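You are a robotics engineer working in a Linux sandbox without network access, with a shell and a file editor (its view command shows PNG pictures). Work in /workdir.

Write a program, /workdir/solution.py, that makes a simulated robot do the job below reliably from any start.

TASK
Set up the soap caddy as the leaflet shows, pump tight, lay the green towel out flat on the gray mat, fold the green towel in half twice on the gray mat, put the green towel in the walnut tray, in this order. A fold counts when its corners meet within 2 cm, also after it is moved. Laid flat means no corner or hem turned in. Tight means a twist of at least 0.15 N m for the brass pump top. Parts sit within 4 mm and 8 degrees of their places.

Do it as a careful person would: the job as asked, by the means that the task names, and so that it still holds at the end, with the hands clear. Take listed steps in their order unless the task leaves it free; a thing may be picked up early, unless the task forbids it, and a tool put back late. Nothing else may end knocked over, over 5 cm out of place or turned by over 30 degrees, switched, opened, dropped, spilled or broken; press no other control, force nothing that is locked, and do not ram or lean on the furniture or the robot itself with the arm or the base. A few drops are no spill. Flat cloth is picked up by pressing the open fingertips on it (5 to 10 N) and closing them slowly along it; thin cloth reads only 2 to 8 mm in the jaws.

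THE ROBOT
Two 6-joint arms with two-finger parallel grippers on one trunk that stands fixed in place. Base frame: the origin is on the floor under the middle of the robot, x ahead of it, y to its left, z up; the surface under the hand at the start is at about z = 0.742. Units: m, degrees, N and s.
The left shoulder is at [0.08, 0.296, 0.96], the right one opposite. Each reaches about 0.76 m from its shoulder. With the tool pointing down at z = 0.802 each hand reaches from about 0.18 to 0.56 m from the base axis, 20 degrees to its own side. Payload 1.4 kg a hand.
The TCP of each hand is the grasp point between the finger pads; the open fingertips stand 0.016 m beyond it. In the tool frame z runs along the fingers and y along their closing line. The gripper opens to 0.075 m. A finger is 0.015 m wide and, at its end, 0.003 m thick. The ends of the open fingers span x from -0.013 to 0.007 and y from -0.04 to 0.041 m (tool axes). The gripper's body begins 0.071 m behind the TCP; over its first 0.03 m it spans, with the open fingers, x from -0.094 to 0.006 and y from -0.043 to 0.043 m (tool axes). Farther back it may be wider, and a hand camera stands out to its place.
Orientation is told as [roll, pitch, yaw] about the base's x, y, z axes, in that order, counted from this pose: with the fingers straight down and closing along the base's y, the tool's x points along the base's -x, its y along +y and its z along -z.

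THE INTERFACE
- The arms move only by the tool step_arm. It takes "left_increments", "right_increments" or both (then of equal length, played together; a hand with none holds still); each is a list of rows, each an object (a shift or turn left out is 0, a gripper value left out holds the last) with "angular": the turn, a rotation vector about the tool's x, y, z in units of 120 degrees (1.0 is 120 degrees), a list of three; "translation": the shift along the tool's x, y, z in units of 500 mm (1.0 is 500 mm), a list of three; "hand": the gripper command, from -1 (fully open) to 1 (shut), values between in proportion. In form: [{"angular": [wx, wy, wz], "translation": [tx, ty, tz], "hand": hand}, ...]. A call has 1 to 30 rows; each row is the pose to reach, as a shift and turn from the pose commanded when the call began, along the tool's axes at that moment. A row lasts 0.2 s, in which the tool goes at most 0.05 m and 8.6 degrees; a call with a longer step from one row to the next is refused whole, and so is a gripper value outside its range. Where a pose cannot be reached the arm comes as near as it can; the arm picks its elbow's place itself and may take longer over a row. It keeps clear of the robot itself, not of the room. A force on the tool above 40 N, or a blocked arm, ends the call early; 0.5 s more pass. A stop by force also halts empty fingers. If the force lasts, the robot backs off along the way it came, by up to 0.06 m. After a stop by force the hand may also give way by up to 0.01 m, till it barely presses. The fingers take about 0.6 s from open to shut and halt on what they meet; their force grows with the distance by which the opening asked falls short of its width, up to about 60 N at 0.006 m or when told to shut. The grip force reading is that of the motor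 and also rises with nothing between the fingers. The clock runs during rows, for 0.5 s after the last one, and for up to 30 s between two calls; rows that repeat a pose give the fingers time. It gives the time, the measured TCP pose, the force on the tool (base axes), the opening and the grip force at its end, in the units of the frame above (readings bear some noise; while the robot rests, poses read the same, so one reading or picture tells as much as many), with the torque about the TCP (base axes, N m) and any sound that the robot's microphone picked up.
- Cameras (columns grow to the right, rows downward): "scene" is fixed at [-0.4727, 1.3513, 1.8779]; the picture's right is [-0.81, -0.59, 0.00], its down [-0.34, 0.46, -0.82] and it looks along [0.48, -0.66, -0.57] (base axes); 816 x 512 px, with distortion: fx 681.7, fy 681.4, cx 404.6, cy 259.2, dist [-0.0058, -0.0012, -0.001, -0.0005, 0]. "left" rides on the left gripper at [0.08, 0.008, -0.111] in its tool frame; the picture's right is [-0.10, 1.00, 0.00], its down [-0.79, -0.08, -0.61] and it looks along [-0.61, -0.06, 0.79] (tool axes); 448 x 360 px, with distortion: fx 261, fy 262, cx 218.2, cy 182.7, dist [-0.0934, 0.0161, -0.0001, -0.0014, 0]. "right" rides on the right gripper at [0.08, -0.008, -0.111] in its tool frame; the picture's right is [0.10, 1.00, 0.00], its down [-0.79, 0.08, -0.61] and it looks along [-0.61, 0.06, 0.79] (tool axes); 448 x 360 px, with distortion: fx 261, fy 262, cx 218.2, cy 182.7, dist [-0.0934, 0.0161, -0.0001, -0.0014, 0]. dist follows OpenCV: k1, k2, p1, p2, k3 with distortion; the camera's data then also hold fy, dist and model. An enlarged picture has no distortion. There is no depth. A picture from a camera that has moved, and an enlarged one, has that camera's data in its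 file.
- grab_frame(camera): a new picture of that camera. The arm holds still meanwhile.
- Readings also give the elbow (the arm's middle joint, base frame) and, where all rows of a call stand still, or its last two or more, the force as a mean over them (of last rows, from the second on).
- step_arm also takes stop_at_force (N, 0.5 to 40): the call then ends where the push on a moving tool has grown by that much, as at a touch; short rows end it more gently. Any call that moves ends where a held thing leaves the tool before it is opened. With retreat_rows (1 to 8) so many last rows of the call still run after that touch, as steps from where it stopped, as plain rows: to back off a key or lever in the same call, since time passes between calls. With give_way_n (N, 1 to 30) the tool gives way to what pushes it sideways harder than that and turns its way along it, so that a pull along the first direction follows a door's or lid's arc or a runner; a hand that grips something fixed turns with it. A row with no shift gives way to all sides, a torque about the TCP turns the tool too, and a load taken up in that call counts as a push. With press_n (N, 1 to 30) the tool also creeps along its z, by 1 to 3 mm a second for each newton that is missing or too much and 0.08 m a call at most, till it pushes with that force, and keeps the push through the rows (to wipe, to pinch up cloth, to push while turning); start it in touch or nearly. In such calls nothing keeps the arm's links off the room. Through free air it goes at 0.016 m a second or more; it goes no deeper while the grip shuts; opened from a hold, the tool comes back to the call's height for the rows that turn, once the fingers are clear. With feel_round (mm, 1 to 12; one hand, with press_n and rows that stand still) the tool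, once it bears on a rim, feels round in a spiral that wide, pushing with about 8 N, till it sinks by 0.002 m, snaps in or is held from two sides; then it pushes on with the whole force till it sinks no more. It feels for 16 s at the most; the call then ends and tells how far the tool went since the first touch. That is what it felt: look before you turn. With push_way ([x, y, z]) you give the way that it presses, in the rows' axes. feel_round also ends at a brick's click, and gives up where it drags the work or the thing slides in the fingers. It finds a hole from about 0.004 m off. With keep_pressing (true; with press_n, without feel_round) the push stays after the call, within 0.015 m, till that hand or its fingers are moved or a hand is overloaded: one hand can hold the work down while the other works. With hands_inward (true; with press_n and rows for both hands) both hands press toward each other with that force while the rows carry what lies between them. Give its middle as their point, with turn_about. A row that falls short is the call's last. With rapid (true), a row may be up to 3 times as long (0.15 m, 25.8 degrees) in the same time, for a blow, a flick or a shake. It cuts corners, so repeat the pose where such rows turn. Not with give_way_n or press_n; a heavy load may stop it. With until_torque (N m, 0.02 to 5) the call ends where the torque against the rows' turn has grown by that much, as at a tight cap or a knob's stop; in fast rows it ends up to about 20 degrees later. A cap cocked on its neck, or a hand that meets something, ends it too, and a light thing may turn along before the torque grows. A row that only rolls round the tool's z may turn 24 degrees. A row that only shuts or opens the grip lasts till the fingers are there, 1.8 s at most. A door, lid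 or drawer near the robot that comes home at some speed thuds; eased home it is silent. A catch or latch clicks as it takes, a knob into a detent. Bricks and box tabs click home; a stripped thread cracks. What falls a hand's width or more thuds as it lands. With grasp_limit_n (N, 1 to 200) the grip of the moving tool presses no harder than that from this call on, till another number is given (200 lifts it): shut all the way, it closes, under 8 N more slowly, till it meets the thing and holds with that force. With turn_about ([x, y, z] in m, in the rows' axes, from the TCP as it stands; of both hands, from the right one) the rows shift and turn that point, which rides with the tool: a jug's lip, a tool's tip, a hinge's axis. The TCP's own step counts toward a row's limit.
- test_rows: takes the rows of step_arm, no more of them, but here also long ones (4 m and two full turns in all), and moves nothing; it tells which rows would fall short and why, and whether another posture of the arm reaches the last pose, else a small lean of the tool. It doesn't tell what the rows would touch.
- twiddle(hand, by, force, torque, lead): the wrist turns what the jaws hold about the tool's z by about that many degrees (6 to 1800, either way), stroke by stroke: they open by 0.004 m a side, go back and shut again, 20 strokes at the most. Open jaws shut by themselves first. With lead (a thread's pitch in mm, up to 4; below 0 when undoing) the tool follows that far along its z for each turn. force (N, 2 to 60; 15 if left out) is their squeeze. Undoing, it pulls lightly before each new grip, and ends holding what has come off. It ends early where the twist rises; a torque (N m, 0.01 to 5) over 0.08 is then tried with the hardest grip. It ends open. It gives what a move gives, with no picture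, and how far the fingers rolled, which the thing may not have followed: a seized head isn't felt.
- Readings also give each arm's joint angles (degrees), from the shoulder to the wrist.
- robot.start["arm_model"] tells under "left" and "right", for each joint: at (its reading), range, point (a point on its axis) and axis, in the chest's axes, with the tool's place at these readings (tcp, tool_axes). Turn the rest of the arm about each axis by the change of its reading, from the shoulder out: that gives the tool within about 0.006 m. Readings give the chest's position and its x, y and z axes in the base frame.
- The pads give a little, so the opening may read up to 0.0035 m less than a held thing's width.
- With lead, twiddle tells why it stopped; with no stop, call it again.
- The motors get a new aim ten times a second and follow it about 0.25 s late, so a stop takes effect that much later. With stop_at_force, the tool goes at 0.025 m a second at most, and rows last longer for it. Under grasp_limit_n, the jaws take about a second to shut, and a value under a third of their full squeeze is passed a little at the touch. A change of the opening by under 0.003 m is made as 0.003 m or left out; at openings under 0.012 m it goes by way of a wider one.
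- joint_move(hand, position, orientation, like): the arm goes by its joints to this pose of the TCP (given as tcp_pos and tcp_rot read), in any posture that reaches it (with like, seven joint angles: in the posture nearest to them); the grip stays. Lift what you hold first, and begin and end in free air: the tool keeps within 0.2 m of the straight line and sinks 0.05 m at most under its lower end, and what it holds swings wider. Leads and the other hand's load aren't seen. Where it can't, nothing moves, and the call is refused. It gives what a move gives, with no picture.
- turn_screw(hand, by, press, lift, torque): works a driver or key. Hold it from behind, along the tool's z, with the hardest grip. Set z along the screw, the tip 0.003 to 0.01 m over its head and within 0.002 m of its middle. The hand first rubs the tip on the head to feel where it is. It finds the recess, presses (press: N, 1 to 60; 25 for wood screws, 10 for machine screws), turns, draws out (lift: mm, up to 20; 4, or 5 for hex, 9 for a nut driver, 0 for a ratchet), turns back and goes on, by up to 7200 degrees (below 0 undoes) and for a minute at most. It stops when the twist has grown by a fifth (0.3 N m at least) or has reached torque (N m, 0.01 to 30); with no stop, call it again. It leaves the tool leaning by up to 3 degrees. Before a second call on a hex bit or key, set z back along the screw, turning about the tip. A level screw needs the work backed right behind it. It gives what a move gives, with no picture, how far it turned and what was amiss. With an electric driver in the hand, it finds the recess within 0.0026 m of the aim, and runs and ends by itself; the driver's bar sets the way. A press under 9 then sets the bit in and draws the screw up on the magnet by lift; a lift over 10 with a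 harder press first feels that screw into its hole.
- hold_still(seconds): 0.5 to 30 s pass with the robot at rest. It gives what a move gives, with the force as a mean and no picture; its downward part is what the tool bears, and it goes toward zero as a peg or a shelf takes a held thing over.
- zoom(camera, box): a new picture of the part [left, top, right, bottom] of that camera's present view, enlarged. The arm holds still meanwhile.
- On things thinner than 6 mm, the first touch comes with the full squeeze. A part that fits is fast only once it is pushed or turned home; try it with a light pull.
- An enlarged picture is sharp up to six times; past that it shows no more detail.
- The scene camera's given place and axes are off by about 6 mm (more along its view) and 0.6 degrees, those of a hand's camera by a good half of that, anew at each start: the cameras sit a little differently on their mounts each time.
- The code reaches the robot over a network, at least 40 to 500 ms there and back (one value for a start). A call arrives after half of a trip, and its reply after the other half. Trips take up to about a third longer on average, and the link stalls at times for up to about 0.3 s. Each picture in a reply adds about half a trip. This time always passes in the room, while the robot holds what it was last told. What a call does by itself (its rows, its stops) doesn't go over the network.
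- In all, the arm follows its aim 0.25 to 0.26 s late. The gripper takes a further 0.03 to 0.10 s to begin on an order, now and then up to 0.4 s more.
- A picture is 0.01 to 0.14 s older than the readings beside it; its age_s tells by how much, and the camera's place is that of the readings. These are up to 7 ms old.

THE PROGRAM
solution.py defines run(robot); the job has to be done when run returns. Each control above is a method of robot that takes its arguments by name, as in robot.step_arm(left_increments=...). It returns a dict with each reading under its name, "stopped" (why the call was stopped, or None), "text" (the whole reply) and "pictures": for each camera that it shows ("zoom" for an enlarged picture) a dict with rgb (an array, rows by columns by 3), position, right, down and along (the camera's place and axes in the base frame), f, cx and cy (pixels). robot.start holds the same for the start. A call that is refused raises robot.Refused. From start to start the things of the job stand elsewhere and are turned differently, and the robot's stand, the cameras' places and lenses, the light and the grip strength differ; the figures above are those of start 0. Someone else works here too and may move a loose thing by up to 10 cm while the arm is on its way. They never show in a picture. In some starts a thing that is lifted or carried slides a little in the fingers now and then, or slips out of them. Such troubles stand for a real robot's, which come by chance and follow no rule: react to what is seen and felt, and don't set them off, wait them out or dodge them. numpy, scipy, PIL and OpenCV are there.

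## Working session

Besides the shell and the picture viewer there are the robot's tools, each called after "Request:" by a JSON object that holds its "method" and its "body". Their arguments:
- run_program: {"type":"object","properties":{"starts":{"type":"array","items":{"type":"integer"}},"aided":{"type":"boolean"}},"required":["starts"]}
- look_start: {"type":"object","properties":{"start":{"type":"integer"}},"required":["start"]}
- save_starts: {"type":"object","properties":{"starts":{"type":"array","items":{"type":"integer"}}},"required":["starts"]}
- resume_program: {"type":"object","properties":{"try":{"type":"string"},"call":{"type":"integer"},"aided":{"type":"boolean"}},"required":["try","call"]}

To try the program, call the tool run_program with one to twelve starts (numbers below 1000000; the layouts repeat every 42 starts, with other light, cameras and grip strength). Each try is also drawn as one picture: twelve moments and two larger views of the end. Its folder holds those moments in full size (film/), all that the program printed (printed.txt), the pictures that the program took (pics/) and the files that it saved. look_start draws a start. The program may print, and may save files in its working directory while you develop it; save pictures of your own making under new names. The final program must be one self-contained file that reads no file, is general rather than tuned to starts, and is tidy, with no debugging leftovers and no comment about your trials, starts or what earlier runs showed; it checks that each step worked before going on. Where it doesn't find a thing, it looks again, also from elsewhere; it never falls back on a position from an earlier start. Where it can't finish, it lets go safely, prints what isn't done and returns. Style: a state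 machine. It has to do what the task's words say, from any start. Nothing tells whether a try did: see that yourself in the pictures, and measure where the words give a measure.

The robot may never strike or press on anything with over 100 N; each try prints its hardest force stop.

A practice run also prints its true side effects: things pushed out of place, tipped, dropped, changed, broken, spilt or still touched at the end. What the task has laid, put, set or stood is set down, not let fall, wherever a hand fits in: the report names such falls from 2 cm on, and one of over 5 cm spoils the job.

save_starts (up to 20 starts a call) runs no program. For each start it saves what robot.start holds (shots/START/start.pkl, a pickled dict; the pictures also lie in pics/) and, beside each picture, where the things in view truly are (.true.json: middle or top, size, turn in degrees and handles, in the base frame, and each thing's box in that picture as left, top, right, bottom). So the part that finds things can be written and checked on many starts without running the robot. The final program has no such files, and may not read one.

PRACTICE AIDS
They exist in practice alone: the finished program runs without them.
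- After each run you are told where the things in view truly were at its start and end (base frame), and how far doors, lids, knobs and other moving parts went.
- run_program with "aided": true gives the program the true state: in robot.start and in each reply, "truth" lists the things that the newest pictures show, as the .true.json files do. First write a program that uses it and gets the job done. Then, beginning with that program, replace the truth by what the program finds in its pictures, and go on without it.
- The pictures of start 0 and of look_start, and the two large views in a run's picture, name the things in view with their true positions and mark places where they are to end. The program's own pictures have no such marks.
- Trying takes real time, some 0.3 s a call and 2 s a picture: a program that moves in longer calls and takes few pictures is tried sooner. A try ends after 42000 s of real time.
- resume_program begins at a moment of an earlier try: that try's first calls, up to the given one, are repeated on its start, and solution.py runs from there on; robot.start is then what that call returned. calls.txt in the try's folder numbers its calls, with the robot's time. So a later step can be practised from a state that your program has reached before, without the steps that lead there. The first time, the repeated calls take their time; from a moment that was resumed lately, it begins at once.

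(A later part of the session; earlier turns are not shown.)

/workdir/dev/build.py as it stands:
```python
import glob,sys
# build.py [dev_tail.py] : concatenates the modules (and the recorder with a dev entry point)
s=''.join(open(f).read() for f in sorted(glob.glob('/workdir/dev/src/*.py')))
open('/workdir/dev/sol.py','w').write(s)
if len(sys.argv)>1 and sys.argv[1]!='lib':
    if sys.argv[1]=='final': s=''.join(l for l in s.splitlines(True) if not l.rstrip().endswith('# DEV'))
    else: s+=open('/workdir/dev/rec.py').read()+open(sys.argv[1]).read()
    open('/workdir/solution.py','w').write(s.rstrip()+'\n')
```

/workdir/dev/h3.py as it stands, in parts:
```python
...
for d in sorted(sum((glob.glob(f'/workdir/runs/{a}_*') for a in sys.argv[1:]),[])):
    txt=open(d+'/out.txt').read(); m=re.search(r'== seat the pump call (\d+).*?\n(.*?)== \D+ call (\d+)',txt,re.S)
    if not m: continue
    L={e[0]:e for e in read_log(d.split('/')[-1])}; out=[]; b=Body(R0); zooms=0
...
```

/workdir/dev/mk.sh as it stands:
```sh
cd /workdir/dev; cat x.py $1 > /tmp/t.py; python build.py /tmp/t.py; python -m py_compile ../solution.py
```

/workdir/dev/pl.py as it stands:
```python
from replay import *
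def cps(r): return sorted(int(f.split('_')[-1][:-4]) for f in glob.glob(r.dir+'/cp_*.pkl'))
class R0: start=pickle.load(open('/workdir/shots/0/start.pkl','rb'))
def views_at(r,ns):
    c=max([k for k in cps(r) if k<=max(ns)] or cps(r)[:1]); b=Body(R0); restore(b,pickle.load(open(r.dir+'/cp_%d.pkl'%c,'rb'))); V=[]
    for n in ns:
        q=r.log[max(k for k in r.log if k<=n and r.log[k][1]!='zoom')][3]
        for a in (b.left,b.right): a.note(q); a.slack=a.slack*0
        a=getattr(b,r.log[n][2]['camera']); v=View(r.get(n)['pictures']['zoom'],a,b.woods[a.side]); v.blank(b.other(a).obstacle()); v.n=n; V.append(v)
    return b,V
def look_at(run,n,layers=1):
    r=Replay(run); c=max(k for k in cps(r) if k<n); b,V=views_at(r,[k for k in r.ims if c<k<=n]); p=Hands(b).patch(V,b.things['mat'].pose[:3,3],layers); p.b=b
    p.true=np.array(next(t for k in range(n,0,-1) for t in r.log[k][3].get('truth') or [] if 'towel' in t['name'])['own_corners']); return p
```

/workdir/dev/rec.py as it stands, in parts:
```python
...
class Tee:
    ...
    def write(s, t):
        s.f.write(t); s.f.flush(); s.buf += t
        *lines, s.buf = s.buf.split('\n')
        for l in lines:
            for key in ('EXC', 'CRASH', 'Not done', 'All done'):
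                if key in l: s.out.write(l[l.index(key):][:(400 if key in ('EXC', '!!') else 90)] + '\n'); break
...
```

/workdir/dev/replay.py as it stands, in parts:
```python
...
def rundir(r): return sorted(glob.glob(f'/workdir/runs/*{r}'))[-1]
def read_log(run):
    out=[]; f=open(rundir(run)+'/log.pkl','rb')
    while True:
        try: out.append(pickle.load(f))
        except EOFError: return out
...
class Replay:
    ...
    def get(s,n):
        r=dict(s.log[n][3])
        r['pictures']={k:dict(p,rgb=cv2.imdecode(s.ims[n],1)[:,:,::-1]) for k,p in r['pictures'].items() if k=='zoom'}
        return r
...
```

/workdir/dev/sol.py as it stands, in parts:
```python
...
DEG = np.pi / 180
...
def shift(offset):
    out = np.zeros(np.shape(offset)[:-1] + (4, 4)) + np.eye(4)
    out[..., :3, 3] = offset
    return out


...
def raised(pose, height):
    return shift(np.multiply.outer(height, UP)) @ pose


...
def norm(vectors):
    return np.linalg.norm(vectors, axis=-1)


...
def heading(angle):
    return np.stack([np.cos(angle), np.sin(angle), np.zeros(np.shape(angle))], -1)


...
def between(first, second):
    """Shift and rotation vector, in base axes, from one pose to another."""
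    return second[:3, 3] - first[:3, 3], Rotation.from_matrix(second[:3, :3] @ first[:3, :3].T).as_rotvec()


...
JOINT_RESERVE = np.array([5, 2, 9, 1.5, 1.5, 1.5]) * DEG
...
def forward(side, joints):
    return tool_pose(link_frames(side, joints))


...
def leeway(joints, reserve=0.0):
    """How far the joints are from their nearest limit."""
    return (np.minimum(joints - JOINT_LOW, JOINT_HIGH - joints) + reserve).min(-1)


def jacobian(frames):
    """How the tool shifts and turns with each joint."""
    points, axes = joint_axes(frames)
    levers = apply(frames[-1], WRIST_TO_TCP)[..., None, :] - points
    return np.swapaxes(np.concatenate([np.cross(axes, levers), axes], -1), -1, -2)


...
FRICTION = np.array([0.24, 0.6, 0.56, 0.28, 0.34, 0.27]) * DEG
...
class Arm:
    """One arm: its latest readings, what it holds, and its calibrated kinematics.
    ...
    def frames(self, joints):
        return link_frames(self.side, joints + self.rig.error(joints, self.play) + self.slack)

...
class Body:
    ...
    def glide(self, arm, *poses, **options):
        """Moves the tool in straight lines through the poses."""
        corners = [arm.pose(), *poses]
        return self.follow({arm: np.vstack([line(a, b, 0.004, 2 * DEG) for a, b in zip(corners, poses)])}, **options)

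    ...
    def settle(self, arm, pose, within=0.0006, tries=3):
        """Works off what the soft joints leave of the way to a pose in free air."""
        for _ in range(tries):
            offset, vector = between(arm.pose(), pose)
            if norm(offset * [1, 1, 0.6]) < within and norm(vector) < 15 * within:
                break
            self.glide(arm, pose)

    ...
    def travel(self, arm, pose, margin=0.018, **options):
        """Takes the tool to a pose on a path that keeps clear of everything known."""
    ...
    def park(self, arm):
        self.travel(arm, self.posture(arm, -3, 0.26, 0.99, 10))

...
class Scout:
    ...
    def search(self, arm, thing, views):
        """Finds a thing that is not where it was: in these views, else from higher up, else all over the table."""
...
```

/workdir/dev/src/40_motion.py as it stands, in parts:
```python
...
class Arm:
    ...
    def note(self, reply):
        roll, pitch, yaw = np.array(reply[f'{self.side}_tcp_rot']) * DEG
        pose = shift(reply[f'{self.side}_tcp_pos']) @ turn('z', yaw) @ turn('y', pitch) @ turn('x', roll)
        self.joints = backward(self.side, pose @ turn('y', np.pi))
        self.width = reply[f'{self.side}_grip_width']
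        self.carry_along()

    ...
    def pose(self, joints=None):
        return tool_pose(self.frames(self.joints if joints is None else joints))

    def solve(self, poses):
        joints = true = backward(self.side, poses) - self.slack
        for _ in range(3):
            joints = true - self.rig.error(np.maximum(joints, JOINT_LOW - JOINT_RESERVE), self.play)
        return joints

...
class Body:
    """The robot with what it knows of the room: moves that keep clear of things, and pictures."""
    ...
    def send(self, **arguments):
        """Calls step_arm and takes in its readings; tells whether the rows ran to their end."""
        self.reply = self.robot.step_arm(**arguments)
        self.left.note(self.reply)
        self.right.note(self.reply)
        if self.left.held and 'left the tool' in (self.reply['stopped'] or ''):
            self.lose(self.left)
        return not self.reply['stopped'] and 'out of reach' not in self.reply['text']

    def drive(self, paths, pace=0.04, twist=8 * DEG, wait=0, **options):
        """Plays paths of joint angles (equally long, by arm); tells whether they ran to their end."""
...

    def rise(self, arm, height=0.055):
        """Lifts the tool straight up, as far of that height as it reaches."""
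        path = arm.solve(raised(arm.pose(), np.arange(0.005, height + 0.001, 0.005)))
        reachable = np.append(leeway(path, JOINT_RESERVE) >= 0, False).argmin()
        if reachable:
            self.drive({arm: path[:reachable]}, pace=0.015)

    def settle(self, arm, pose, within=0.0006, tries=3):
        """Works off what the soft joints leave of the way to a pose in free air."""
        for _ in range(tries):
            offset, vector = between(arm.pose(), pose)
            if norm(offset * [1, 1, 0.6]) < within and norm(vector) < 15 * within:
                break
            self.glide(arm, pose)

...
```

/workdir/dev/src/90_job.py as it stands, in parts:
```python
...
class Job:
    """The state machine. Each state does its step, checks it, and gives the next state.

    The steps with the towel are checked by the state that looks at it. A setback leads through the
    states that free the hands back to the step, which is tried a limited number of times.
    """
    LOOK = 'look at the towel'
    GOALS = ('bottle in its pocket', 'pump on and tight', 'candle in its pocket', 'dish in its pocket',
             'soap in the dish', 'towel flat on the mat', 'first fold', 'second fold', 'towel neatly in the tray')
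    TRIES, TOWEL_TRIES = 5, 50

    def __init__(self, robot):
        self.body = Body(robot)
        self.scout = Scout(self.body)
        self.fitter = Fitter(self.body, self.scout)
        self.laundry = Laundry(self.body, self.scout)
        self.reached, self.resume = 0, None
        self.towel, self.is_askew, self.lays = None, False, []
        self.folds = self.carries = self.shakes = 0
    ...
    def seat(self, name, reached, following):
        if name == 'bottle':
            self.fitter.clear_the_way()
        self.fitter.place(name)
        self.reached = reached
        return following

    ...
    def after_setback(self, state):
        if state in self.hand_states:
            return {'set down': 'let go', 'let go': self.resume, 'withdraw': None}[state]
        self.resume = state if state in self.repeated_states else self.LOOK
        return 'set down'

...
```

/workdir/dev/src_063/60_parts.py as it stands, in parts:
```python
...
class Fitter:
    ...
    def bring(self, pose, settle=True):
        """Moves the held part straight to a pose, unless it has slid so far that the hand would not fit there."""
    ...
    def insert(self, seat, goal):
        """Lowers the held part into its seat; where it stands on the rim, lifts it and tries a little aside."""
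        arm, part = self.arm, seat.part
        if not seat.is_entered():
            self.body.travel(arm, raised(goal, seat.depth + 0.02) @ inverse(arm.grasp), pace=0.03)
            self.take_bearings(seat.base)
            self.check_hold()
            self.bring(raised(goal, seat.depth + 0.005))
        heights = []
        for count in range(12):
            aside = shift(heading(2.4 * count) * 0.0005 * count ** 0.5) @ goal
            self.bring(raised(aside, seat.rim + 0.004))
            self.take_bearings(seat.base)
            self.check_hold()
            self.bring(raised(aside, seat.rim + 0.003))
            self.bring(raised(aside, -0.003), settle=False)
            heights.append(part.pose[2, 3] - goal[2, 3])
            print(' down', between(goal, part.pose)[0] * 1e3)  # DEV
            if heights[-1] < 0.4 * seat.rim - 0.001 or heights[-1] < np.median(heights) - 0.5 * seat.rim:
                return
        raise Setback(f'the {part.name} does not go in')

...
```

```bash
cd /workdir/dev; export OMP_NUM_THREADS=1; cat > h6.py <<'E'
import re,glob,sys,numpy as np
arr=lambda s:np.array(s.split(),float)
for d in sorted(sum((glob.glob(f'/workdir/runs/{a}_*') for a in sys.argv[1:]),[])):
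    t=open(d+'/out.txt').read()
    for m in re.finditer(r'look f2 a([\d.]+) \[(.*?)\][^\n]*?out \[(.*?)\] far \[(.*?)\] spread (\d+)\n== put the towel in the tray call (\d+)((?:.|\n)*?)tray a([\d.]+) \[(.*?)\].*?at \[(.*?)\] out \[(.*?)\] far \[(.*?)\] spread (\d+)',t):
        w=re.search(r'pinched right ([\d.]+) \[(.*?)\]',m[7]); p=re.search(r'poise right \[(.*?)\]',m[7]); dr=re.search(r'drift right \[(.*?)\]',m[7])
        f=lambda x:','.join('%d'%v for v in np.round(x))
        print(d[-12:].replace('_start',' ').strip('s/'),m[6],'w%.1f'%(float(w[1])*1e3),f(arr(w[2])),'from',f(arr(p[1])[:2]),'size',f(arr(m[2])),f(arr(m[9])),'at',f(arr(m[10])),'| out',f(arr(m[3])),'d',f(arr(m[11])-arr(m[3])),'far d',f(arr(m[12])-arr(m[4])),m[5],'->',m[13])
E
python h6.py 058 059 060 063 064
```

```text
058 102 207 w11.6 1,11,2 from 439,-72 size 186,140 181,136 at -4,-12 | out -1,2,7,-9 d 2,0,-1,1 far d 0,0,-1,2 16 -> 15
058 103 198 w11.3 14,16,5 from 445,89 size 180,138 177,135 at 15,-2 | out 1,5,5,-10 d 1,-2,-1,1 far d 1,1,0,0 16 -> 14
058 105 241 w12.7 -2,11,2 from 449,-62 size 180,138 176,140 at 3,-10 | out 2,3,5,-10 d 2,-1,-1,1 far d -2,-1,-1,3 14 -> 13
058 11 209 w13.1 7,14,2 from 436,94 size 180,139 174,134 at 3,-5 | out 7,7,1,-15 d -2,-2,0,4 far d 1,0,-1,0 23 -> 17
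058 114 202 w13.8 12,19,0 from 440,82 size 184,136 180,134 at 11,7 | out -1,3,10,-11 d 1,-3,-3,3 far d 0,0,-1,3 22 -> 15
058 116 189 w12.6 0,9,-2 from 456,-58 size 187,149 184,139 at -1,0 | out -4,-1,12,-8 d 1,-2,0,2 far d -2,-1,0,4 20 -> 20
058 121 190 w12.7 0,10,0 from 430,-60 size 186,136 184,134 at 2,6 | out -1,4,8,-12 d 3,0,-1,-1 far d -2,-2,-3,6 25 -> 20
058 85 217 w12.6 2,13,2 from 421,-56 size 180,138 181,136 at 2,-9 | out 0,4,5,-10 d 1,-1,0,1 far d -1,-1,0,1 15 -> 14
058 86 184 w12.2 1,14,2 from 455,-58 size 185,146 179,140 at 1,-9 | out 2,2,7,-11 d 1,1,-1,0 far d 0,-1,-2,3 18 -> 17
058 87 467 w12.2 19,26,-1 from 428,103 size 182,135 179,133 at 16,10 | out 5,8,4,-16 d -2,-4,0,6 far d 0,0,-1,2 24 -> 15
058 90 335 w14.0 1,14,0 from 444,-59 size 181,143 178,140 at 9,-10 | out 0,4,6,-10 d 2,-2,-2,2 far d 0,-1,-1,2 16 -> 13
058 92 200 w12.6 3,12,2 from 424,-66 size 184,137 179,138 at 2,-6 | out -2,-1,8,-6 d 2,1,-2,0 far d 0,-1,-1,0 14 -> 13
059 106 305 w13.0 -2,12,1 from 438,-60 size 182,138 181,133 at 10,-8 | out -2,3,6,-7 d 3,0,-1,-1 far d -2,-2,1,3 13 -> 13
059 106 614 w14.0 1,8,-1 from 432,-54 size 187,144 183,133 at -9,15 | out -8,-3,13,-3 d 1,-1,0,1 far d 2,0,-3,1 21 -> 21
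059 109 263 w12.7 7,15,-1 from 438,92 size 184,136 182,134 at -2,12 | out -4,1,7,-4 d 2,-2,0,0 far d 0,1,0,0 15 -> 13
059 123 303 w13.3 10,14,3 from 429,96 size 188,139 181,134 at 3,-8 | out 0,-1,9,-8 d 3,1,-2,-2 far d -1,0,0,2 17 -> 18
059 129 289 w11.5 11,16,2 from 432,91 size 187,140 181,134 at -1,-5 | out 1,2,-9,6 d 1,0,14,-15 far d 0,0,-4,4 15 -> 15
059 89 219 w13.0 3,12,1 from 444,-59 size 184,138 182,136 at 4,-5 | out -2,3,7,-8 d 3,0,-2,0 far d -2,-1,0,4 16 -> 13
059 91 288 w12.0 2,9,-1 from 442,-43 size 184,140 174,132 at 1,23 | out -5,1,4,0 d 2,0,-1,0 far d 0,1,-1,1 9 -> 8
059 96 330 w14.0 0,11,-1 from 416,-62 size 192,145 179,140 at -4,21 | out -8,-7,14,1 d 3,15,-18,0 far d 3,-1,1,-2 23 -> 13
059 97 549 w13.3 0,11,1 from 437,-68 size 186,140 185,134 at 9,-1 | out -5,0,8,-3 d 2,-1,-1,-1 far d -2,-1,0,4 14 -> 12
059 97 954 w13.9 -2,8,-3 from 428,-56 size 185,137 180,131 at -1,18 | out -5,1,9,-5 d 6,-1,-4,-2 far d -4,0,0,3 15 -> 12
060 126 361 w12.6 1,15,1 from 426,-73 size 182,136 178,138 at 0,-6 | out -2,4,5,-7 d 2,-1,0,-1 far d -1,-1,-2,2 12 -> 14
060 128 552 w13.0 7,16,2 from 428,-58 size 185,143 180,143 at 3,-1 | out -2,0,8,-6 d 2,1,-1,-2 far d -1,-2,0,2 14 -> 15
060 131 345 w12.6 4,18,2 from 445,-63 size 181,139 177,137 at 6,-3 | out 0,3,5,-9 d 1,-1,0,1 far d 0,-1,-1,3 15 -> 13
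060 132 722 w11.5 -2,12,2 from 425,-70 size 187,144 182,136 at 5,-6 | out -1,-2,9,-6 d 2,2,-3,-1 far d 1,-1,-1,-1 19 -> 17
060 144 480 w13.0 -1,11,0 from 442,-70 size 186,144 182,140 at 5,6 | out -3,0,9,-6 d 2,-2,-2,1 far d 0,0,0,1 15 -> 13
060 145 600 w12.2 15,21,4 from 434,81 size 185,133 180,133 at 1,-2 | out -3,1,8,-7 d 2,0,-1,1 far d 0,-1,-2,2 15 -> 13
060 156 361 w11.2 11,18,-1 from 448,91 size 188,138 177,133 at -6,10 | out -4,8,1,-6 d 6,-8,4,-1 far d 3,6,-9,-1 14 -> 13
060 163 524 w12.5 1,11,0 from 429,-55 size 186,142 184,134 at 6,10 | out -8,-3,13,-1 d 1,-1,0,0 far d -1,-1,0,2 22 -> 22
063 171 572 w11.8 -2,9,1 from 430,-52 size 178,138 176,137 at 5,-2 | out -3,4,3,-3 d 0,-1,1,-1 far d 1,-1,-2,2 13 -> 12
063 172 638 w14.2 -1,8,1 from 427,-48 size 180,141 184,136 at 3,14 | out -4,4,3,-3 d 13,2,-5,-9 far d -5,0,0,5 19 -> 23
063 179 716 w12.2 -1,11,2 from 426,-37 size 184,138 177,137 at 8,0 | out -3,2,6,-6 d 3,-1,-1,-1 far d -3,-1,0,3 12 -> 12
063 182 729 w14.0 1,13,0 from 430,-66 size 182,140 180,135 at 7,-2 | out 3,0,6,-9 d 1,1,-2,0 far d -1,-1,0,2 15 -> 16
063 187 583 w12.5 3,10,1 from 431,-1 size 178,140 174,136 at 0,6 | out -5,4,3,-3 d 4,-1,-1,-1 far d 1,-1,-1,-1 9 -> 8
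063 198 534 w12.9 2,11,-1 from 411,8 size 188,146 189,148 at -3,7 | out -5,0,7,-3 d 4,-2,0,-1 far d 0,-1,-1,2 18 -> 17
063 205 616 w12.0 3,10,0 from 420,-71 size 180,140 186,140 at 7,-2 | out 0,2,3,-6 d 2,-1,1,-1 far d 0,-1,-1,2 9 -> 11
064 252 751 w12.2 3,8,2 from 429,-68 size 176,137 174,136 at 2,-3 | out -4,2,4,-2 d 2,0,-1,0 far d 0,0,-1,2 16 -> 14
064 253 596 w12.7 0,13,1 from 423,-67 size 186,141 180,137 at 10,6 | out -2,-1,7,-4 d 1,0,-1,0 far d -1,0,-1,2 12 -> 11
064 256 623 w11.7 1,10,-1 from 428,-46 size 182,141 173,135 at 5,16 | out -4,2,4,-3 d 11,-2,-4,-4 far d -3,-1,0,3 8 -> 14
064 257 659 w14.8 2,11,-2 from 425,-64 size 184,141 184,138 at 2,2 | out -4,3,6,-4 d 5,0,-1,-4 far d -1,0,0,2 10 -> 13
064 259 579 w11.8 1,8,0 from 432,-68 size 180,138 176,139 at -5,6 | out -5,2,4,-1 d 3,0,1,-3 far d 0,-1,-1,1 10 -> 10
064 265 619 w12.7 0,12,-3 from 424,-66 size 182,134 178,132 at 2,22 | out -4,1,7,-4 d 3,0,-2,-1 far d 0,-1,-1,0 12 -> 10
064 266 674 w12.0 1,10,-2 from 422,-69 size 182,136 174,132 at -4,15 | out -5,0,6,-1 d 9,-2,-3,-3 far d -2,-1,0,2 14 -> 11
064 269 517 w12.7 2,14,0 from 422,-43 size 188,142 182,138 at 3,5 | out -7,-1,8,0 d 0,-1,0,1 far d 0,-1,-1,0 15 -> 16
064 272 645 w13.3 -1,8,0 from 417,-69 size 179,137 173,134 at 6,8 | out -3,3,4,-4 d 3,-2,-1,0 far d 0,-2,-1,3 13 -> 9
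064 275 682 w11.8 2,10,-1 from 434,-58 size 182,142 172,134 at 4,10 | out -4,0,5,-1 d 13,-3,-4,-6 far d 0,0,-1,1 9 -> 16
064 289 532 w12.5 1,13,-1 from 415,-67 size 177,139 172,133 at 6,5 | out 3,1,3,-6 d -1,1,0,-1 far d 1,-2,-1,1 9 -> 10
```

```bash
cd /workdir/dev; export OMP_NUM_THREADS=1; cp -r src src_064; python - <<'E'
def sub(f,a,b):
    s=open(f).read(); assert s.count(a)==1,(f,a,s.count(a)); open(f,'w').write(s.replace(a,b))
f='src/40_motion.py'
s=open(f).read(); a=s.index("    def rise"); b=s.index("    def settle")
s=s[:a]+'''    def rise(self, arm, height=0.055):
        """Lifts the tool straight up, as far of that height as it reaches; anew if it only ceased to press."""
        top = arm.pose()[2, 3] + height
        for _ in range(3):
            path = arm.solve(raised(arm.pose(), np.arange(0.005, top - arm.pose()[2, 3] + 0.001, 0.005)))
            path = path[:np.append(leeway(path, JOINT_RESERVE) >= 0, False).argmin()]
            if len(path):
                self.drive({arm: path}, pace=0.015)
            if not len(path) or between(arm.pose(), arm.pose(path[-1]))[0][2] < 0.012:
                break

'''+s[b:]
open(f,'w').write(s)
f='src/60_parts.py'
sub(f,'''        for count in range(12):
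            aside = shift(heading(2.4 * count) * 0.0005 * count ** 0.5) @ goal
            self.bring(raised(aside, seat.rim + 0.004))
''','''        for count in range(16):
            aside, rim = shift(heading(2.4 * count) * 0.0004 * count ** 0.5) @ goal, max([seat.rim] + heights[-1:])
            self.bring(raised(aside, rim + 0.004))
''')
sub(f,"self.bring(raised(aside, seat.rim + 0.003))","self.bring(raised(aside, rim + 0.003))")
sub(f,"np.median(heights) - 0.5","np.median(heights[-7:]) - 0.5")
f='src/90_job.py'
sub(f,"    TRIES, TOWEL_TRIES = 5, 50\n","""    BASES = {'seat the pump': 'seat the bottle', 'tighten the pump': 'seat the bottle', 'seat the soap': 'seat the dish'}
    TRIES, TOWEL_TRIES = 7, 50
""")
sub(f,"self.resume = state if state in self.repeated_states else self.LOOK","self.resume = self.BASES.get(state, state) if state in self.repeated_states else self.LOOK")
sub(f,"states that free the hands back to the step, which is tried a limited number of times.","states that free the hands back to the step, or to the one that it builds on, a limited number of times.")
E
python build.py lib; cat > h7.py <<'E'
from pl import *
import re
P=[]
for run in ('064_start271','057_start79','057_start64','064_start275','064_start259','064_start257'):
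    txt=open(rundir(run)+'/out.txt').read(); m=re.search(r'== seat the pump call (\d+).*?\n(.*?)== \D+ call (\d+)',txt,re.S); b=Body(R0)
    for e in read_log(run)[int(m[1]):int(m[3])]:
        T={t['name'].split()[-1]:t for t in e[3].get('truth') or []}
        if e[1]=='step_arm' and 'top' in T and 'bottle' in T and abs(T['top']['centre'][2]-.844)<.004 and norm(np.subtract(T['top']['centre'],T['bottle']['centre'])[:2])<.02: b.left.note(e[3]); P.append((b.left.joints/DEG).round(1).tolist()); break
print(P)
E
python h7.py
```

```text
[[57.4, 54.1, 82.1, 71.6, 49.9, -56.8], [27.8, 42.4, 106.2, 60.5, 48.1, -49.6], [-22.2, 37.2, 112.1, 21.4, -49.4, 103.8], [7.6, 29.0, 93.9, 49.9, -1.1, -7.5], [-7.6, 25.1, 145.1, -49.6, -65.0, -33.0], [15.0, 26.4, 139.7, -58.8, 28.3, 9.4]]
```

```bash
cd /workdir/dev; cat > t_settle.py <<'E'
POST=[[57.4, 54.1, 82.1, 71.6, 49.9, -56.8], [27.8, 42.4, 106.2, 60.5, 48.1, -49.6], [-22.2, 37.2, 112.1, 21.4, -49.4, 103.8], [7.6, 29.0, 93.9, 49.9, -1.1, -7.5], [-7.6, 25.1, 145.1, -49.6, -65.0, -33.0], [15.0, 26.4, 139.7, -58.8, 28.3, 9.4]]
def commands(self, path):
    path = np.vstack([self.joints, path]); winds = [self.wind]
    for step in np.diff(path, axis=0): winds.append(np.clip(winds[-1] + self.gain * step, -FRICTION, FRICTION))
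    return path + winds, np.array(winds)
Arm.commands=commands; Arm.gain=5
def main(rec):
    k=int(os.getcwd().split('start')[-1])%6; b=Body(rec); a=b.left; b.park(b.right); del b.unseen['ahead']
    G=raised(forward('left',np.array(POST[k])*DEG),.085); b.travel(a,raised(G,.02))
    err=lambda P: between(P,a.pose())[0]
    def fine(P,w,tries=4):
        for _ in range(tries):
            e=-err(P)
            if norm(e[:2])<.0005 and abs(e[2])<.002: break
            J=jacobian(a.frames(a.joints))[:3]*w; W=np.array([1,1,1 if abs(e[2])>.002 else 0])
            J=J*W[:,None]; dq=w*(J.T@np.linalg.solve(J@J.T+1e-5*np.eye(3),e*W))
            b.drive({a:[a.joints+dq]})
    def v_old(P): b.settle(a,P)
    def v_pos(P): fine(P,np.array([1,1,1,1,1,1.]))
    def v_wrist(P): fine(P,np.array([.15,.15,.15,1,1,.5]))
    out=[]
    for name,f,g in (('old5',v_old,5),('old2',v_old,2),('pos3',v_pos,3),('wrist5',v_wrist,5),('wrist2',v_wrist,2)):
        E=[]; n0=rec.n
        for c in range(9):
            P=shift(heading(2.4*c)*.0004*c**.5)@G
            b.glide(a,P,pace=.01); a.gain=g; f(P); a.gain=5; e1=err(P)
            Q=raised(P if f is v_old else a.pose(),-.004)
            b.glide(a,Q,pace=.004); e2=err(P); E.append(np.r_[e1,e2,norm(between(P,a.pose())[1])/DEG/1e3]*1e3)
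            b.glide(a,raised(P,-.008),pace=.004)
        E=np.array(E); out.append(E)
        print('EXC',name,rec.n-n0,'hover %.2f z %.1f'%(norm(E[:,:2]).mean(),E[:,2].std()),'down %.2f'%norm(E[:,3:5]).mean(),'mean',E[:,3:6].mean(0),'sd',E[:,3:6].std(0),'rot %.1f'%E[:,6].max())
    pickle.dump(out,open('E.pkl','wb'))
E
sh mk.sh t_settle.py
```

```text
(no output)
```

Request:
{"method": "run_program", "body": {"starts": [0,1,2,3,4,5], "aided": true}}

```text
start 0: the program ran to its end; ended at 2 s after 1 calls; force stops 0; side effects: none; picture: runs/065_start0/film.png
truly, at the start (base frame, m): square soap bottle middle [0.246, 0.501, 0.785], turned -20.0 degrees; votive candle middle [0.324, 0.486, 0.765], turned -176.0 degrees; soap dish middle [0.208, 0.345, 0.749], turned -14.0 degrees; guest soap middle [0.222, 0.265, 0.751], turned 6.0 degrees; brass pump top middle [0.443, 0.532, 0.755], turned -149.0 degrees; green towel middle [0.533, -0.331, 0.759], its own corners [[0.515, -0.233, 0.743], [0.481, -0.344, 0.743], [0.479, -0.415, 0.763], [0.588, -0.232, 0.743]], 34% lying open; gray mat top [0.355, 0.005, 0.742], turned -90.0 degrees; walnut tray top [0.293, -0.38, 0.746], turned -101.0 degrees; marble soap caddy middle [0.35, 0.31, 0.751], turned -90.0 degrees; pump stand middle [0.399, 0.433, 0.76], turned -90.0 degrees; soap caddy leaflet middle [0.685, 0.189, 0.873], turned -96.0 degrees; walnut tray middle [0.293, -0.38, 0.751], turned -101.0 degrees
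truly, at the end (base frame, m): square soap bottle middle [0.246, 0.501, 0.785], turned -20.0 degrees; votive candle middle [0.324, 0.486, 0.765], turned -176.0 degrees; soap dish middle [0.208, 0.345, 0.749], turned -14.0 degrees; guest soap middle [0.222, 0.265, 0.751], turned 6.0 degrees; brass pump top middle [0.443, 0.532, 0.755], turned -149.0 degrees; green towel middle [0.533, -0.331, 0.759], its own corners [[0.515, -0.233, 0.743], [0.481, -0.344, 0.743], [0.479, -0.415, 0.763], [0.588, -0.232, 0.743]], 34% lying open; gray mat top [0.355, 0.005, 0.742], turned -90.0 degrees; walnut tray top [0.293, -0.38, 0.746], turned -101.0 degrees; marble soap caddy middle [0.35, 0.31, 0.751], turned -90.0 degrees; walnut tray middle [0.293, -0.38, 0.751], turned -101.0 degrees; pump stand middle [0.399, 0.433, 0.76], turned -90.0 degrees; soap caddy leaflet middle [0.685, 0.189, 0.873], turned -96.0 degrees
EXC Setback('no clear way for the left arm') [('travel', 1221)]

start 1: the program ran to its end; ended at 284 s after 262 calls; force stops 0; side effects: none; picture: runs/065_start1/film.png
truly, at the start (base frame, m): square soap bottle middle [0.24, 0.562, 0.785], turned -21.0 degrees; votive candle middle [0.496, 0.535, 0.765], turned 24.0 degrees; soap dish middle [0.223, 0.466, 0.749], turned -1.0 degrees; guest soap middle [0.225, 0.319, 0.751], turned -9.0 degrees; brass pump top middle [0.388, 0.576, 0.755], turned 40.0 degrees; green towel middle [0.541, -0.3, 0.759], its own corners [[0.568, -0.215, 0.743], [0.485, -0.288, 0.743], [0.476, -0.343, 0.78], [0.636, -0.223, 0.743]], 33% lying open; gray mat top [0.355, 0.055, 0.742], turned -90.0 degrees; pump stand middle [0.399, 0.483, 0.76], turned -90.0 degrees; marble soap caddy middle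 [0.35, 0.36, 0.751], turned -90.0 degrees; walnut tray middle [0.27, -0.325, 0.751], turned -97.0 degrees
truly, at the end (base frame, m): square soap bottle middle [0.24, 0.562, 0.785], turned -21.0 degrees; votive candle middle [0.496, 0.535, 0.765], turned 24.0 degrees; soap dish middle [0.223, 0.466, 0.749], turned -1.0 degrees; guest soap middle [0.225, 0.319, 0.751], turned -9.0 degrees; brass pump top middle [0.388, 0.576, 0.755], turned 40.0 degrees; green towel middle [0.541, -0.3, 0.759], its own corners [[0.568, -0.215, 0.743], [0.485, -0.288, 0.743], [0.476, -0.343, 0.78], [0.636, -0.223, 0.743]], 33% lying open; gray mat top [0.355, 0.055, 0.742], turned -90.0 degrees; marble soap caddy middle [0.35, 0.36, 0.751], turned -90.0 degrees; pump stand middle [0.399, 0.483, 0.76], turned -90.0 degrees; walnut tray middle [0.27, -0.325, 0.751], turned -97.0 degrees; soap caddy leaflet middle [0.659, 0.269, 0.873], turned -82.0 degrees
EXC old5 54 hover 1.09 z 0.7 down 1.10 mean [-0.7 -0.4 -4.2] sd [0.7 0.5 0.6] rot 0.6
EXC old2 53 hover 0.86 z 1.1 down 1.57 mean [-0.8 -0.6 -4.5] sd [1.  1.  1.1] rot 0.7
EXC pos3 51 hover 0.50 z 0.7 down 0.78 mean [-0.4 -0.4 -3.7] sd [0.7 0.5 0.9] rot 0.6
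EXC wrist5 48 hover 0.39 z 1.2 down 1.83 mean [-1.4 -0.9 -3.1] sd [0.9 0.4 0.8] rot 0.9
EXC wrist2 54 hover 0.33 z 0.6 down 1.78 mean [-1.6 -0.7 -3.8] sd [0.6 0.6 1. ] rot 1.3

start 2: the program ran to its end; ended at 354 s after 278 calls; force stops 0; side effects: none; picture: runs/065_start2/film.png
truly, at the start (base frame, m): square soap bottle middle [0.558, 0.449, 0.785], turned -113.0 degrees; votive candle middle [0.386, 0.5, 0.765], turned 49.0 degrees; soap dish middle [0.296, 0.512, 0.749], turned -178.0 degrees; guest soap middle [0.265, 0.345, 0.751], turned 9.0 degrees; brass pump top middle [0.537, 0.58, 0.755], turned -14.0 degrees; green towel middle [0.565, -0.304, 0.76], its own corners [[0.577, -0.208, 0.743], [0.514, -0.298, 0.743], [0.47, -0.414, 0.761], [0.648, -0.229, 0.743]], 36% lying open; gray mat top [0.405, 0.055, 0.742], turned -90.0 degrees; walnut tray top [0.352, -0.334, 0.746], turned -107.0 degrees; pump stand middle [0.474, 0.529, 0.76], turned -98.0 degrees; marble soap caddy middle [0.4, 0.36, 0.751], turned -90.0 degrees; walnut tray middle [0.352, -0.334, 0.751], turned -107.0 degrees
truly, at the end (base frame, m): square soap bottle middle [0.558, 0.449, 0.785], turned -113.0 degrees; votive candle middle [0.386, 0.5, 0.765], turned 49.0 degrees; soap dish middle [0.296, 0.512, 0.749], turned -178.0 degrees; guest soap middle [0.265, 0.345, 0.751], turned 9.0 degrees; brass pump top middle [0.537, 0.58, 0.755], turned -14.0 degrees; green towel middle [0.565, -0.304, 0.76], its own corners [[0.577, -0.208, 0.743], [0.514, -0.298, 0.743], [0.47, -0.414, 0.761], [0.648, -0.229, 0.743]], 36% lying open; gray mat top [0.405, 0.055, 0.742], turned -90.0 degrees; walnut tray top [0.352, -0.334, 0.746], turned -107.0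 degrees; marble soap caddy middle [0.4, 0.36, 0.751], turned -90.0 degrees; walnut tray middle [0.352, -0.334, 0.751], turned -107.0 degrees; soap caddy leaflet middle [0.728, 0.231, 0.873], turned -96.0 degrees; pump stand middle [0.474, 0.529, 0.76], turned -98.0 degrees
EXC old5 51 hover 0.95 z 1.1 down 1.30 mean [-0.4  0.1 -4.4] sd [0.9 1.  0.9] rot 0.4
EXC old2 53 hover 1.48 z 1.5 down 2.06 mean [-0.5  0.5 -3.9] sd [2.1 1.5 2.5] rot 1.1
EXC pos3 56 hover 0.97 z 1.1 down 1.59 mean [-0.9  0.9 -3.7] sd [0.9 0.8 1.2] rot 0.5
EXC wrist5 55 hover 0.67 z 0.6 down 2.29 mean [-2.1  0.7 -5.2] sd [1.  0.9 0.9] rot 1.8
EXC wrist2 61 hover 0.79 z 0.5 down 2.04 mean [-1.9  0.4 -4.9] sd [1.1 0.6 1.3] rot 1.5

start 3: the program ran to its end; ended at 305 s after 253 calls; force stops 0; side effects: none; picture: runs/065_start3/film.png
truly, at the start (base frame, m): square soap bottle middle [0.317, 0.604, 0.785], turned -43.0 degrees; votive candle middle [0.236, 0.513, 0.765], turned -90.0 degrees; soap dish middle [0.413, 0.559, 0.749], turned -70.0 degrees; guest soap middle [0.205, 0.641, 0.751], turned 151.0 degrees; brass pump top middle [0.533, 0.527, 0.784], turned -17.0 degrees; green towel middle [0.538, -0.296, 0.76], its own corners [[0.531, -0.191, 0.743], [0.48, -0.298, 0.743], [0.46, -0.419, 0.774], [0.618, -0.216, 0.745]], 38% lying open; gray mat top [0.355, 0.105, 0.742], turned -90.0 degrees; walnut tray top [0.301, -0.278, 0.746], turned -105.0 degrees; marble soap caddy middle [0.35, 0.41, 0.751], turned -90.0 degrees; walnut tray middle [0.301, -0.278, 0.751], turned -105.0 degrees; pump stand middle [0.524, 0.53, 0.76], turned -107.0 degrees
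truly, at the end (base frame, m): square soap bottle middle [0.317, 0.604, 0.785], turned -43.0 degrees; votive candle middle [0.236, 0.513, 0.765], turned -90.0 degrees; soap dish middle [0.413, 0.559, 0.749], turned -70.0 degrees; guest soap middle [0.205, 0.641, 0.751], turned 151.0 degrees; brass pump top middle [0.533, 0.527, 0.784], turned -17.0 degrees; green towel middle [0.538, -0.296, 0.76], its own corners [[0.531, -0.191, 0.743], [0.48, -0.298, 0.743], [0.46, -0.419, 0.774], [0.618, -0.216, 0.745]], 38% lying open; gray mat top [0.355, 0.105, 0.742], turned -90.0 degrees; walnut tray top [0.301, -0.278, 0.746], turned -105.0 degrees; marble soap caddy middle [0.35, 0.41, 0.751], turned -90.0 degrees; walnut tray middle [0.301, -0.278, 0.751], turned -105.0 degrees; pump stand middle [0.524, 0.53, 0.76], turned -107.0 degrees; soap caddy leaflet middle [0.664, 0.21, 0.873], turned -77.0 degrees
EXC old5 50 hover 0.77 z 1.3 down 1.09 mean [-0.1  0.1 -4. ] sd [0.8 0.9 1.4] rot 0.5
EXC old2 49 hover 1.33 z 1.7 down 0.97 mean [-0.5 -0.1 -4.3] sd [0.6 0.7 0.8] rot 0.4
EXC pos3 55 hover 0.76 z 1.4 down 0.96 mean [-0.2 -0.5 -5.7] sd [0.7 0.6 1.5] rot 0.7
EXC wrist5 56 hover 0.76 z 0.7 down 1.12 mean [-0.9 -0.1 -4.5] sd [0.7 0.5 1.4] rot 1.0
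EXC wrist2 41 hover 0.50 z 1.1 down 0.97 mean [-0.8  0.1 -4.8] sd [1.  0.3 1.2] rot 0.8

start 4: the program ran to its end; ended at 313 s after 278 calls; force stops 0; side effects: none; picture: runs/065_start4/film.png
truly, at the start (base frame, m): square soap bottle middle [0.349, 0.62, 0.785], turned 114.0 degrees; votive candle middle [0.246, 0.445, 0.765], turned -106.0 degrees; soap dish middle [0.336, 0.527, 0.749], turned 6.0 degrees; guest soap middle [0.263, 0.375, 0.751], turned -1.0 degrees; brass pump top middle [0.55, 0.603, 0.755], turned -77.0 degrees; green towel middle [0.556, -0.275, 0.763], its own corners [[0.581, -0.181, 0.743], [0.505, -0.261, 0.743], [0.453, -0.378, 0.771], [0.63, -0.212, 0.743]], 34% lying open; gray mat top [0.405, 0.105, 0.742], turned -90.0 degrees; walnut tray top [0.311, -0.254, 0.746], turned -87.0 degrees; marble soap caddy middle [0.4, 0.41, 0.751], turned -90.0 degrees; pump stand middle [0.449, 0.533, 0.76], turned -90.0 degrees; walnut tray middle [0.311, -0.254, 0.751], turned -87.0 degrees; soap caddy leaflet middle [0.718, 0.323, 0.873], turned -90.0 degrees
truly, at the end (base frame, m): square soap bottle middle [0.349, 0.62, 0.785], turned 114.0 degrees; votive candle middle [0.246, 0.445, 0.765], turned -106.0 degrees; soap dish middle [0.336, 0.527, 0.749], turned 6.0 degrees; guest soap middle [0.263, 0.375, 0.751], turned -1.0 degrees; brass pump top middle [0.55, 0.603, 0.755], turned -77.0 degrees; green towel middle [0.556, -0.275, 0.763], its own corners [[0.581, -0.181, 0.743], [0.505, -0.261, 0.743], [0.453, -0.378, 0.771], [0.63, -0.212, 0.743]], 34% lying open; gray mat top [0.405, 0.105, 0.742], turned -90.0 degrees; walnut tray top [0.311, -0.254, 0.746], turned -87.0 degrees; marble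 soap caddy middle [0.4, 0.41, 0.751], turned -90.0 degrees; pump stand middle [0.449, 0.533, 0.76], turned -90.0 degrees; walnut tray middle [0.311, -0.254, 0.751], turned -87.0 degrees; soap caddy leaflet middle [0.718, 0.323, 0.873], turned -90.0 degrees
EXC old5 54 hover 1.29 z 1.1 down 1.76 mean [-1.1  0.6 -6. ] sd [0.6 1.1 0.9] rot 0.7
EXC old2 53 hover 1.15 z 1.3 down 1.41 mean [-0.5 -0.1 -5.8] sd [0.9 1.  2.1] rot 0.9
EXC pos3 55 hover 1.19 z 1.2 down 1.69 mean [-0.2 -0.1 -5.2] sd [1.7 0.8 1.9] rot 0.7
EXC wrist5 55 hover 0.60 z 1.0 down 1.59 mean [-1.3  0.1 -6.9] sd [0.9 0.7 1.2] rot 1.8
EXC wrist2 59 hover 0.89 z 1.2 down 1.77 mean [-1.7  0.1 -7. ] sd [0.7 0.3 1.1] rot 1.8

start 5: the program ran to its end; ended at 344 s after 254 calls; force stops 0; side effects: none; picture: runs/065_start5/film.png
truly, at the start (base frame, m): square soap bottle middle [0.437, 0.489, 0.785], turned 96.0 degrees; votive candle middle [0.353, 0.336, 0.765], turned -108.0 degrees; soap dish middle [0.349, 0.428, 0.749], turned 1.0 degrees; guest soap middle [0.365, 0.246, 0.751], turned 7.0 degrees; brass pump top middle [0.701, 0.358, 0.755], turned -171.0 degrees; green towel middle [0.707, -0.348, 0.759], its own corners [[0.738, -0.268, 0.743], [0.652, -0.336, 0.743], [0.642, -0.389, 0.78], [0.781, -0.262, 0.743]], 32% lying open; gray mat top [0.505, 0.005, 0.742], turned -90.0 degrees; walnut tray top [0.417, -0.347, 0.746], turned -83.0 degrees; pump stand middle [0.549, 0.433, 0.76], turned -90.0 degrees; marble soap caddy middle [0.5, 0.31, 0.751], turned -90.0 degrees; walnut tray middle [0.417, -0.347, 0.751], turned -83.0 degrees
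truly, at the end (base frame, m): square soap bottle middle [0.437, 0.489, 0.785], turned 96.0 degrees; votive candle middle [0.353, 0.336, 0.765], turned -108.0 degrees; soap dish middle [0.349, 0.428, 0.749], turned 1.0 degrees; guest soap middle [0.365, 0.246, 0.751], turned 7.0 degrees; brass pump top middle [0.701, 0.358, 0.755], turned -171.0 degrees; green towel middle [0.707, -0.348, 0.759], its own corners [[0.738, -0.268, 0.743], [0.652, -0.336, 0.743], [0.642, -0.389, 0.78], [0.781, -0.262, 0.743]], 32% lying open; gray mat top [0.505, 0.005, 0.742], turned -90.0 degrees; walnut tray top [0.417, -0.347, 0.746], turned -83.0 degrees; marble soap caddy middle [0.5, 0.31, 0.751], turned -90.0 degrees; pump stand middle [0.549, 0.433, 0.76], turned -90.0 degrees; walnut tray middle [0.417, -0.347, 0.751], turned -83.0 degrees; soap caddy leaflet middle [0.836, 0.071, 0.873], turned -86.0 degrees
EXC old5 50 hover 1.05 z 1.2 down 1.24 mean [-0.9  0.2 -4.5] sd [0.8 0.6 1.2] rot 0.5
EXC old2 52 hover 0.93 z 0.9 down 1.53 mean [-1.2 -0.4 -6.2] sd [0.9 0.8 2.3] rot 1.1
EXC pos3 53 hover 0.87 z 1.3 down 1.02 mean [-0.2  0.1 -4.2] sd [0.9 0.8 1.9] rot 0.8
EXC wrist5 46 hover 0.42 z 0.8 down 1.68 mean [-1.5 -0.2 -6.1] sd [1.  0.5 1.9] rot 1.5
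EXC wrist2 51 hover 0.59 z 1.1 down 1.44 mean [-1.  -0.5 -5.2] sd [1.  0.9 2. ] rot 1.2
```

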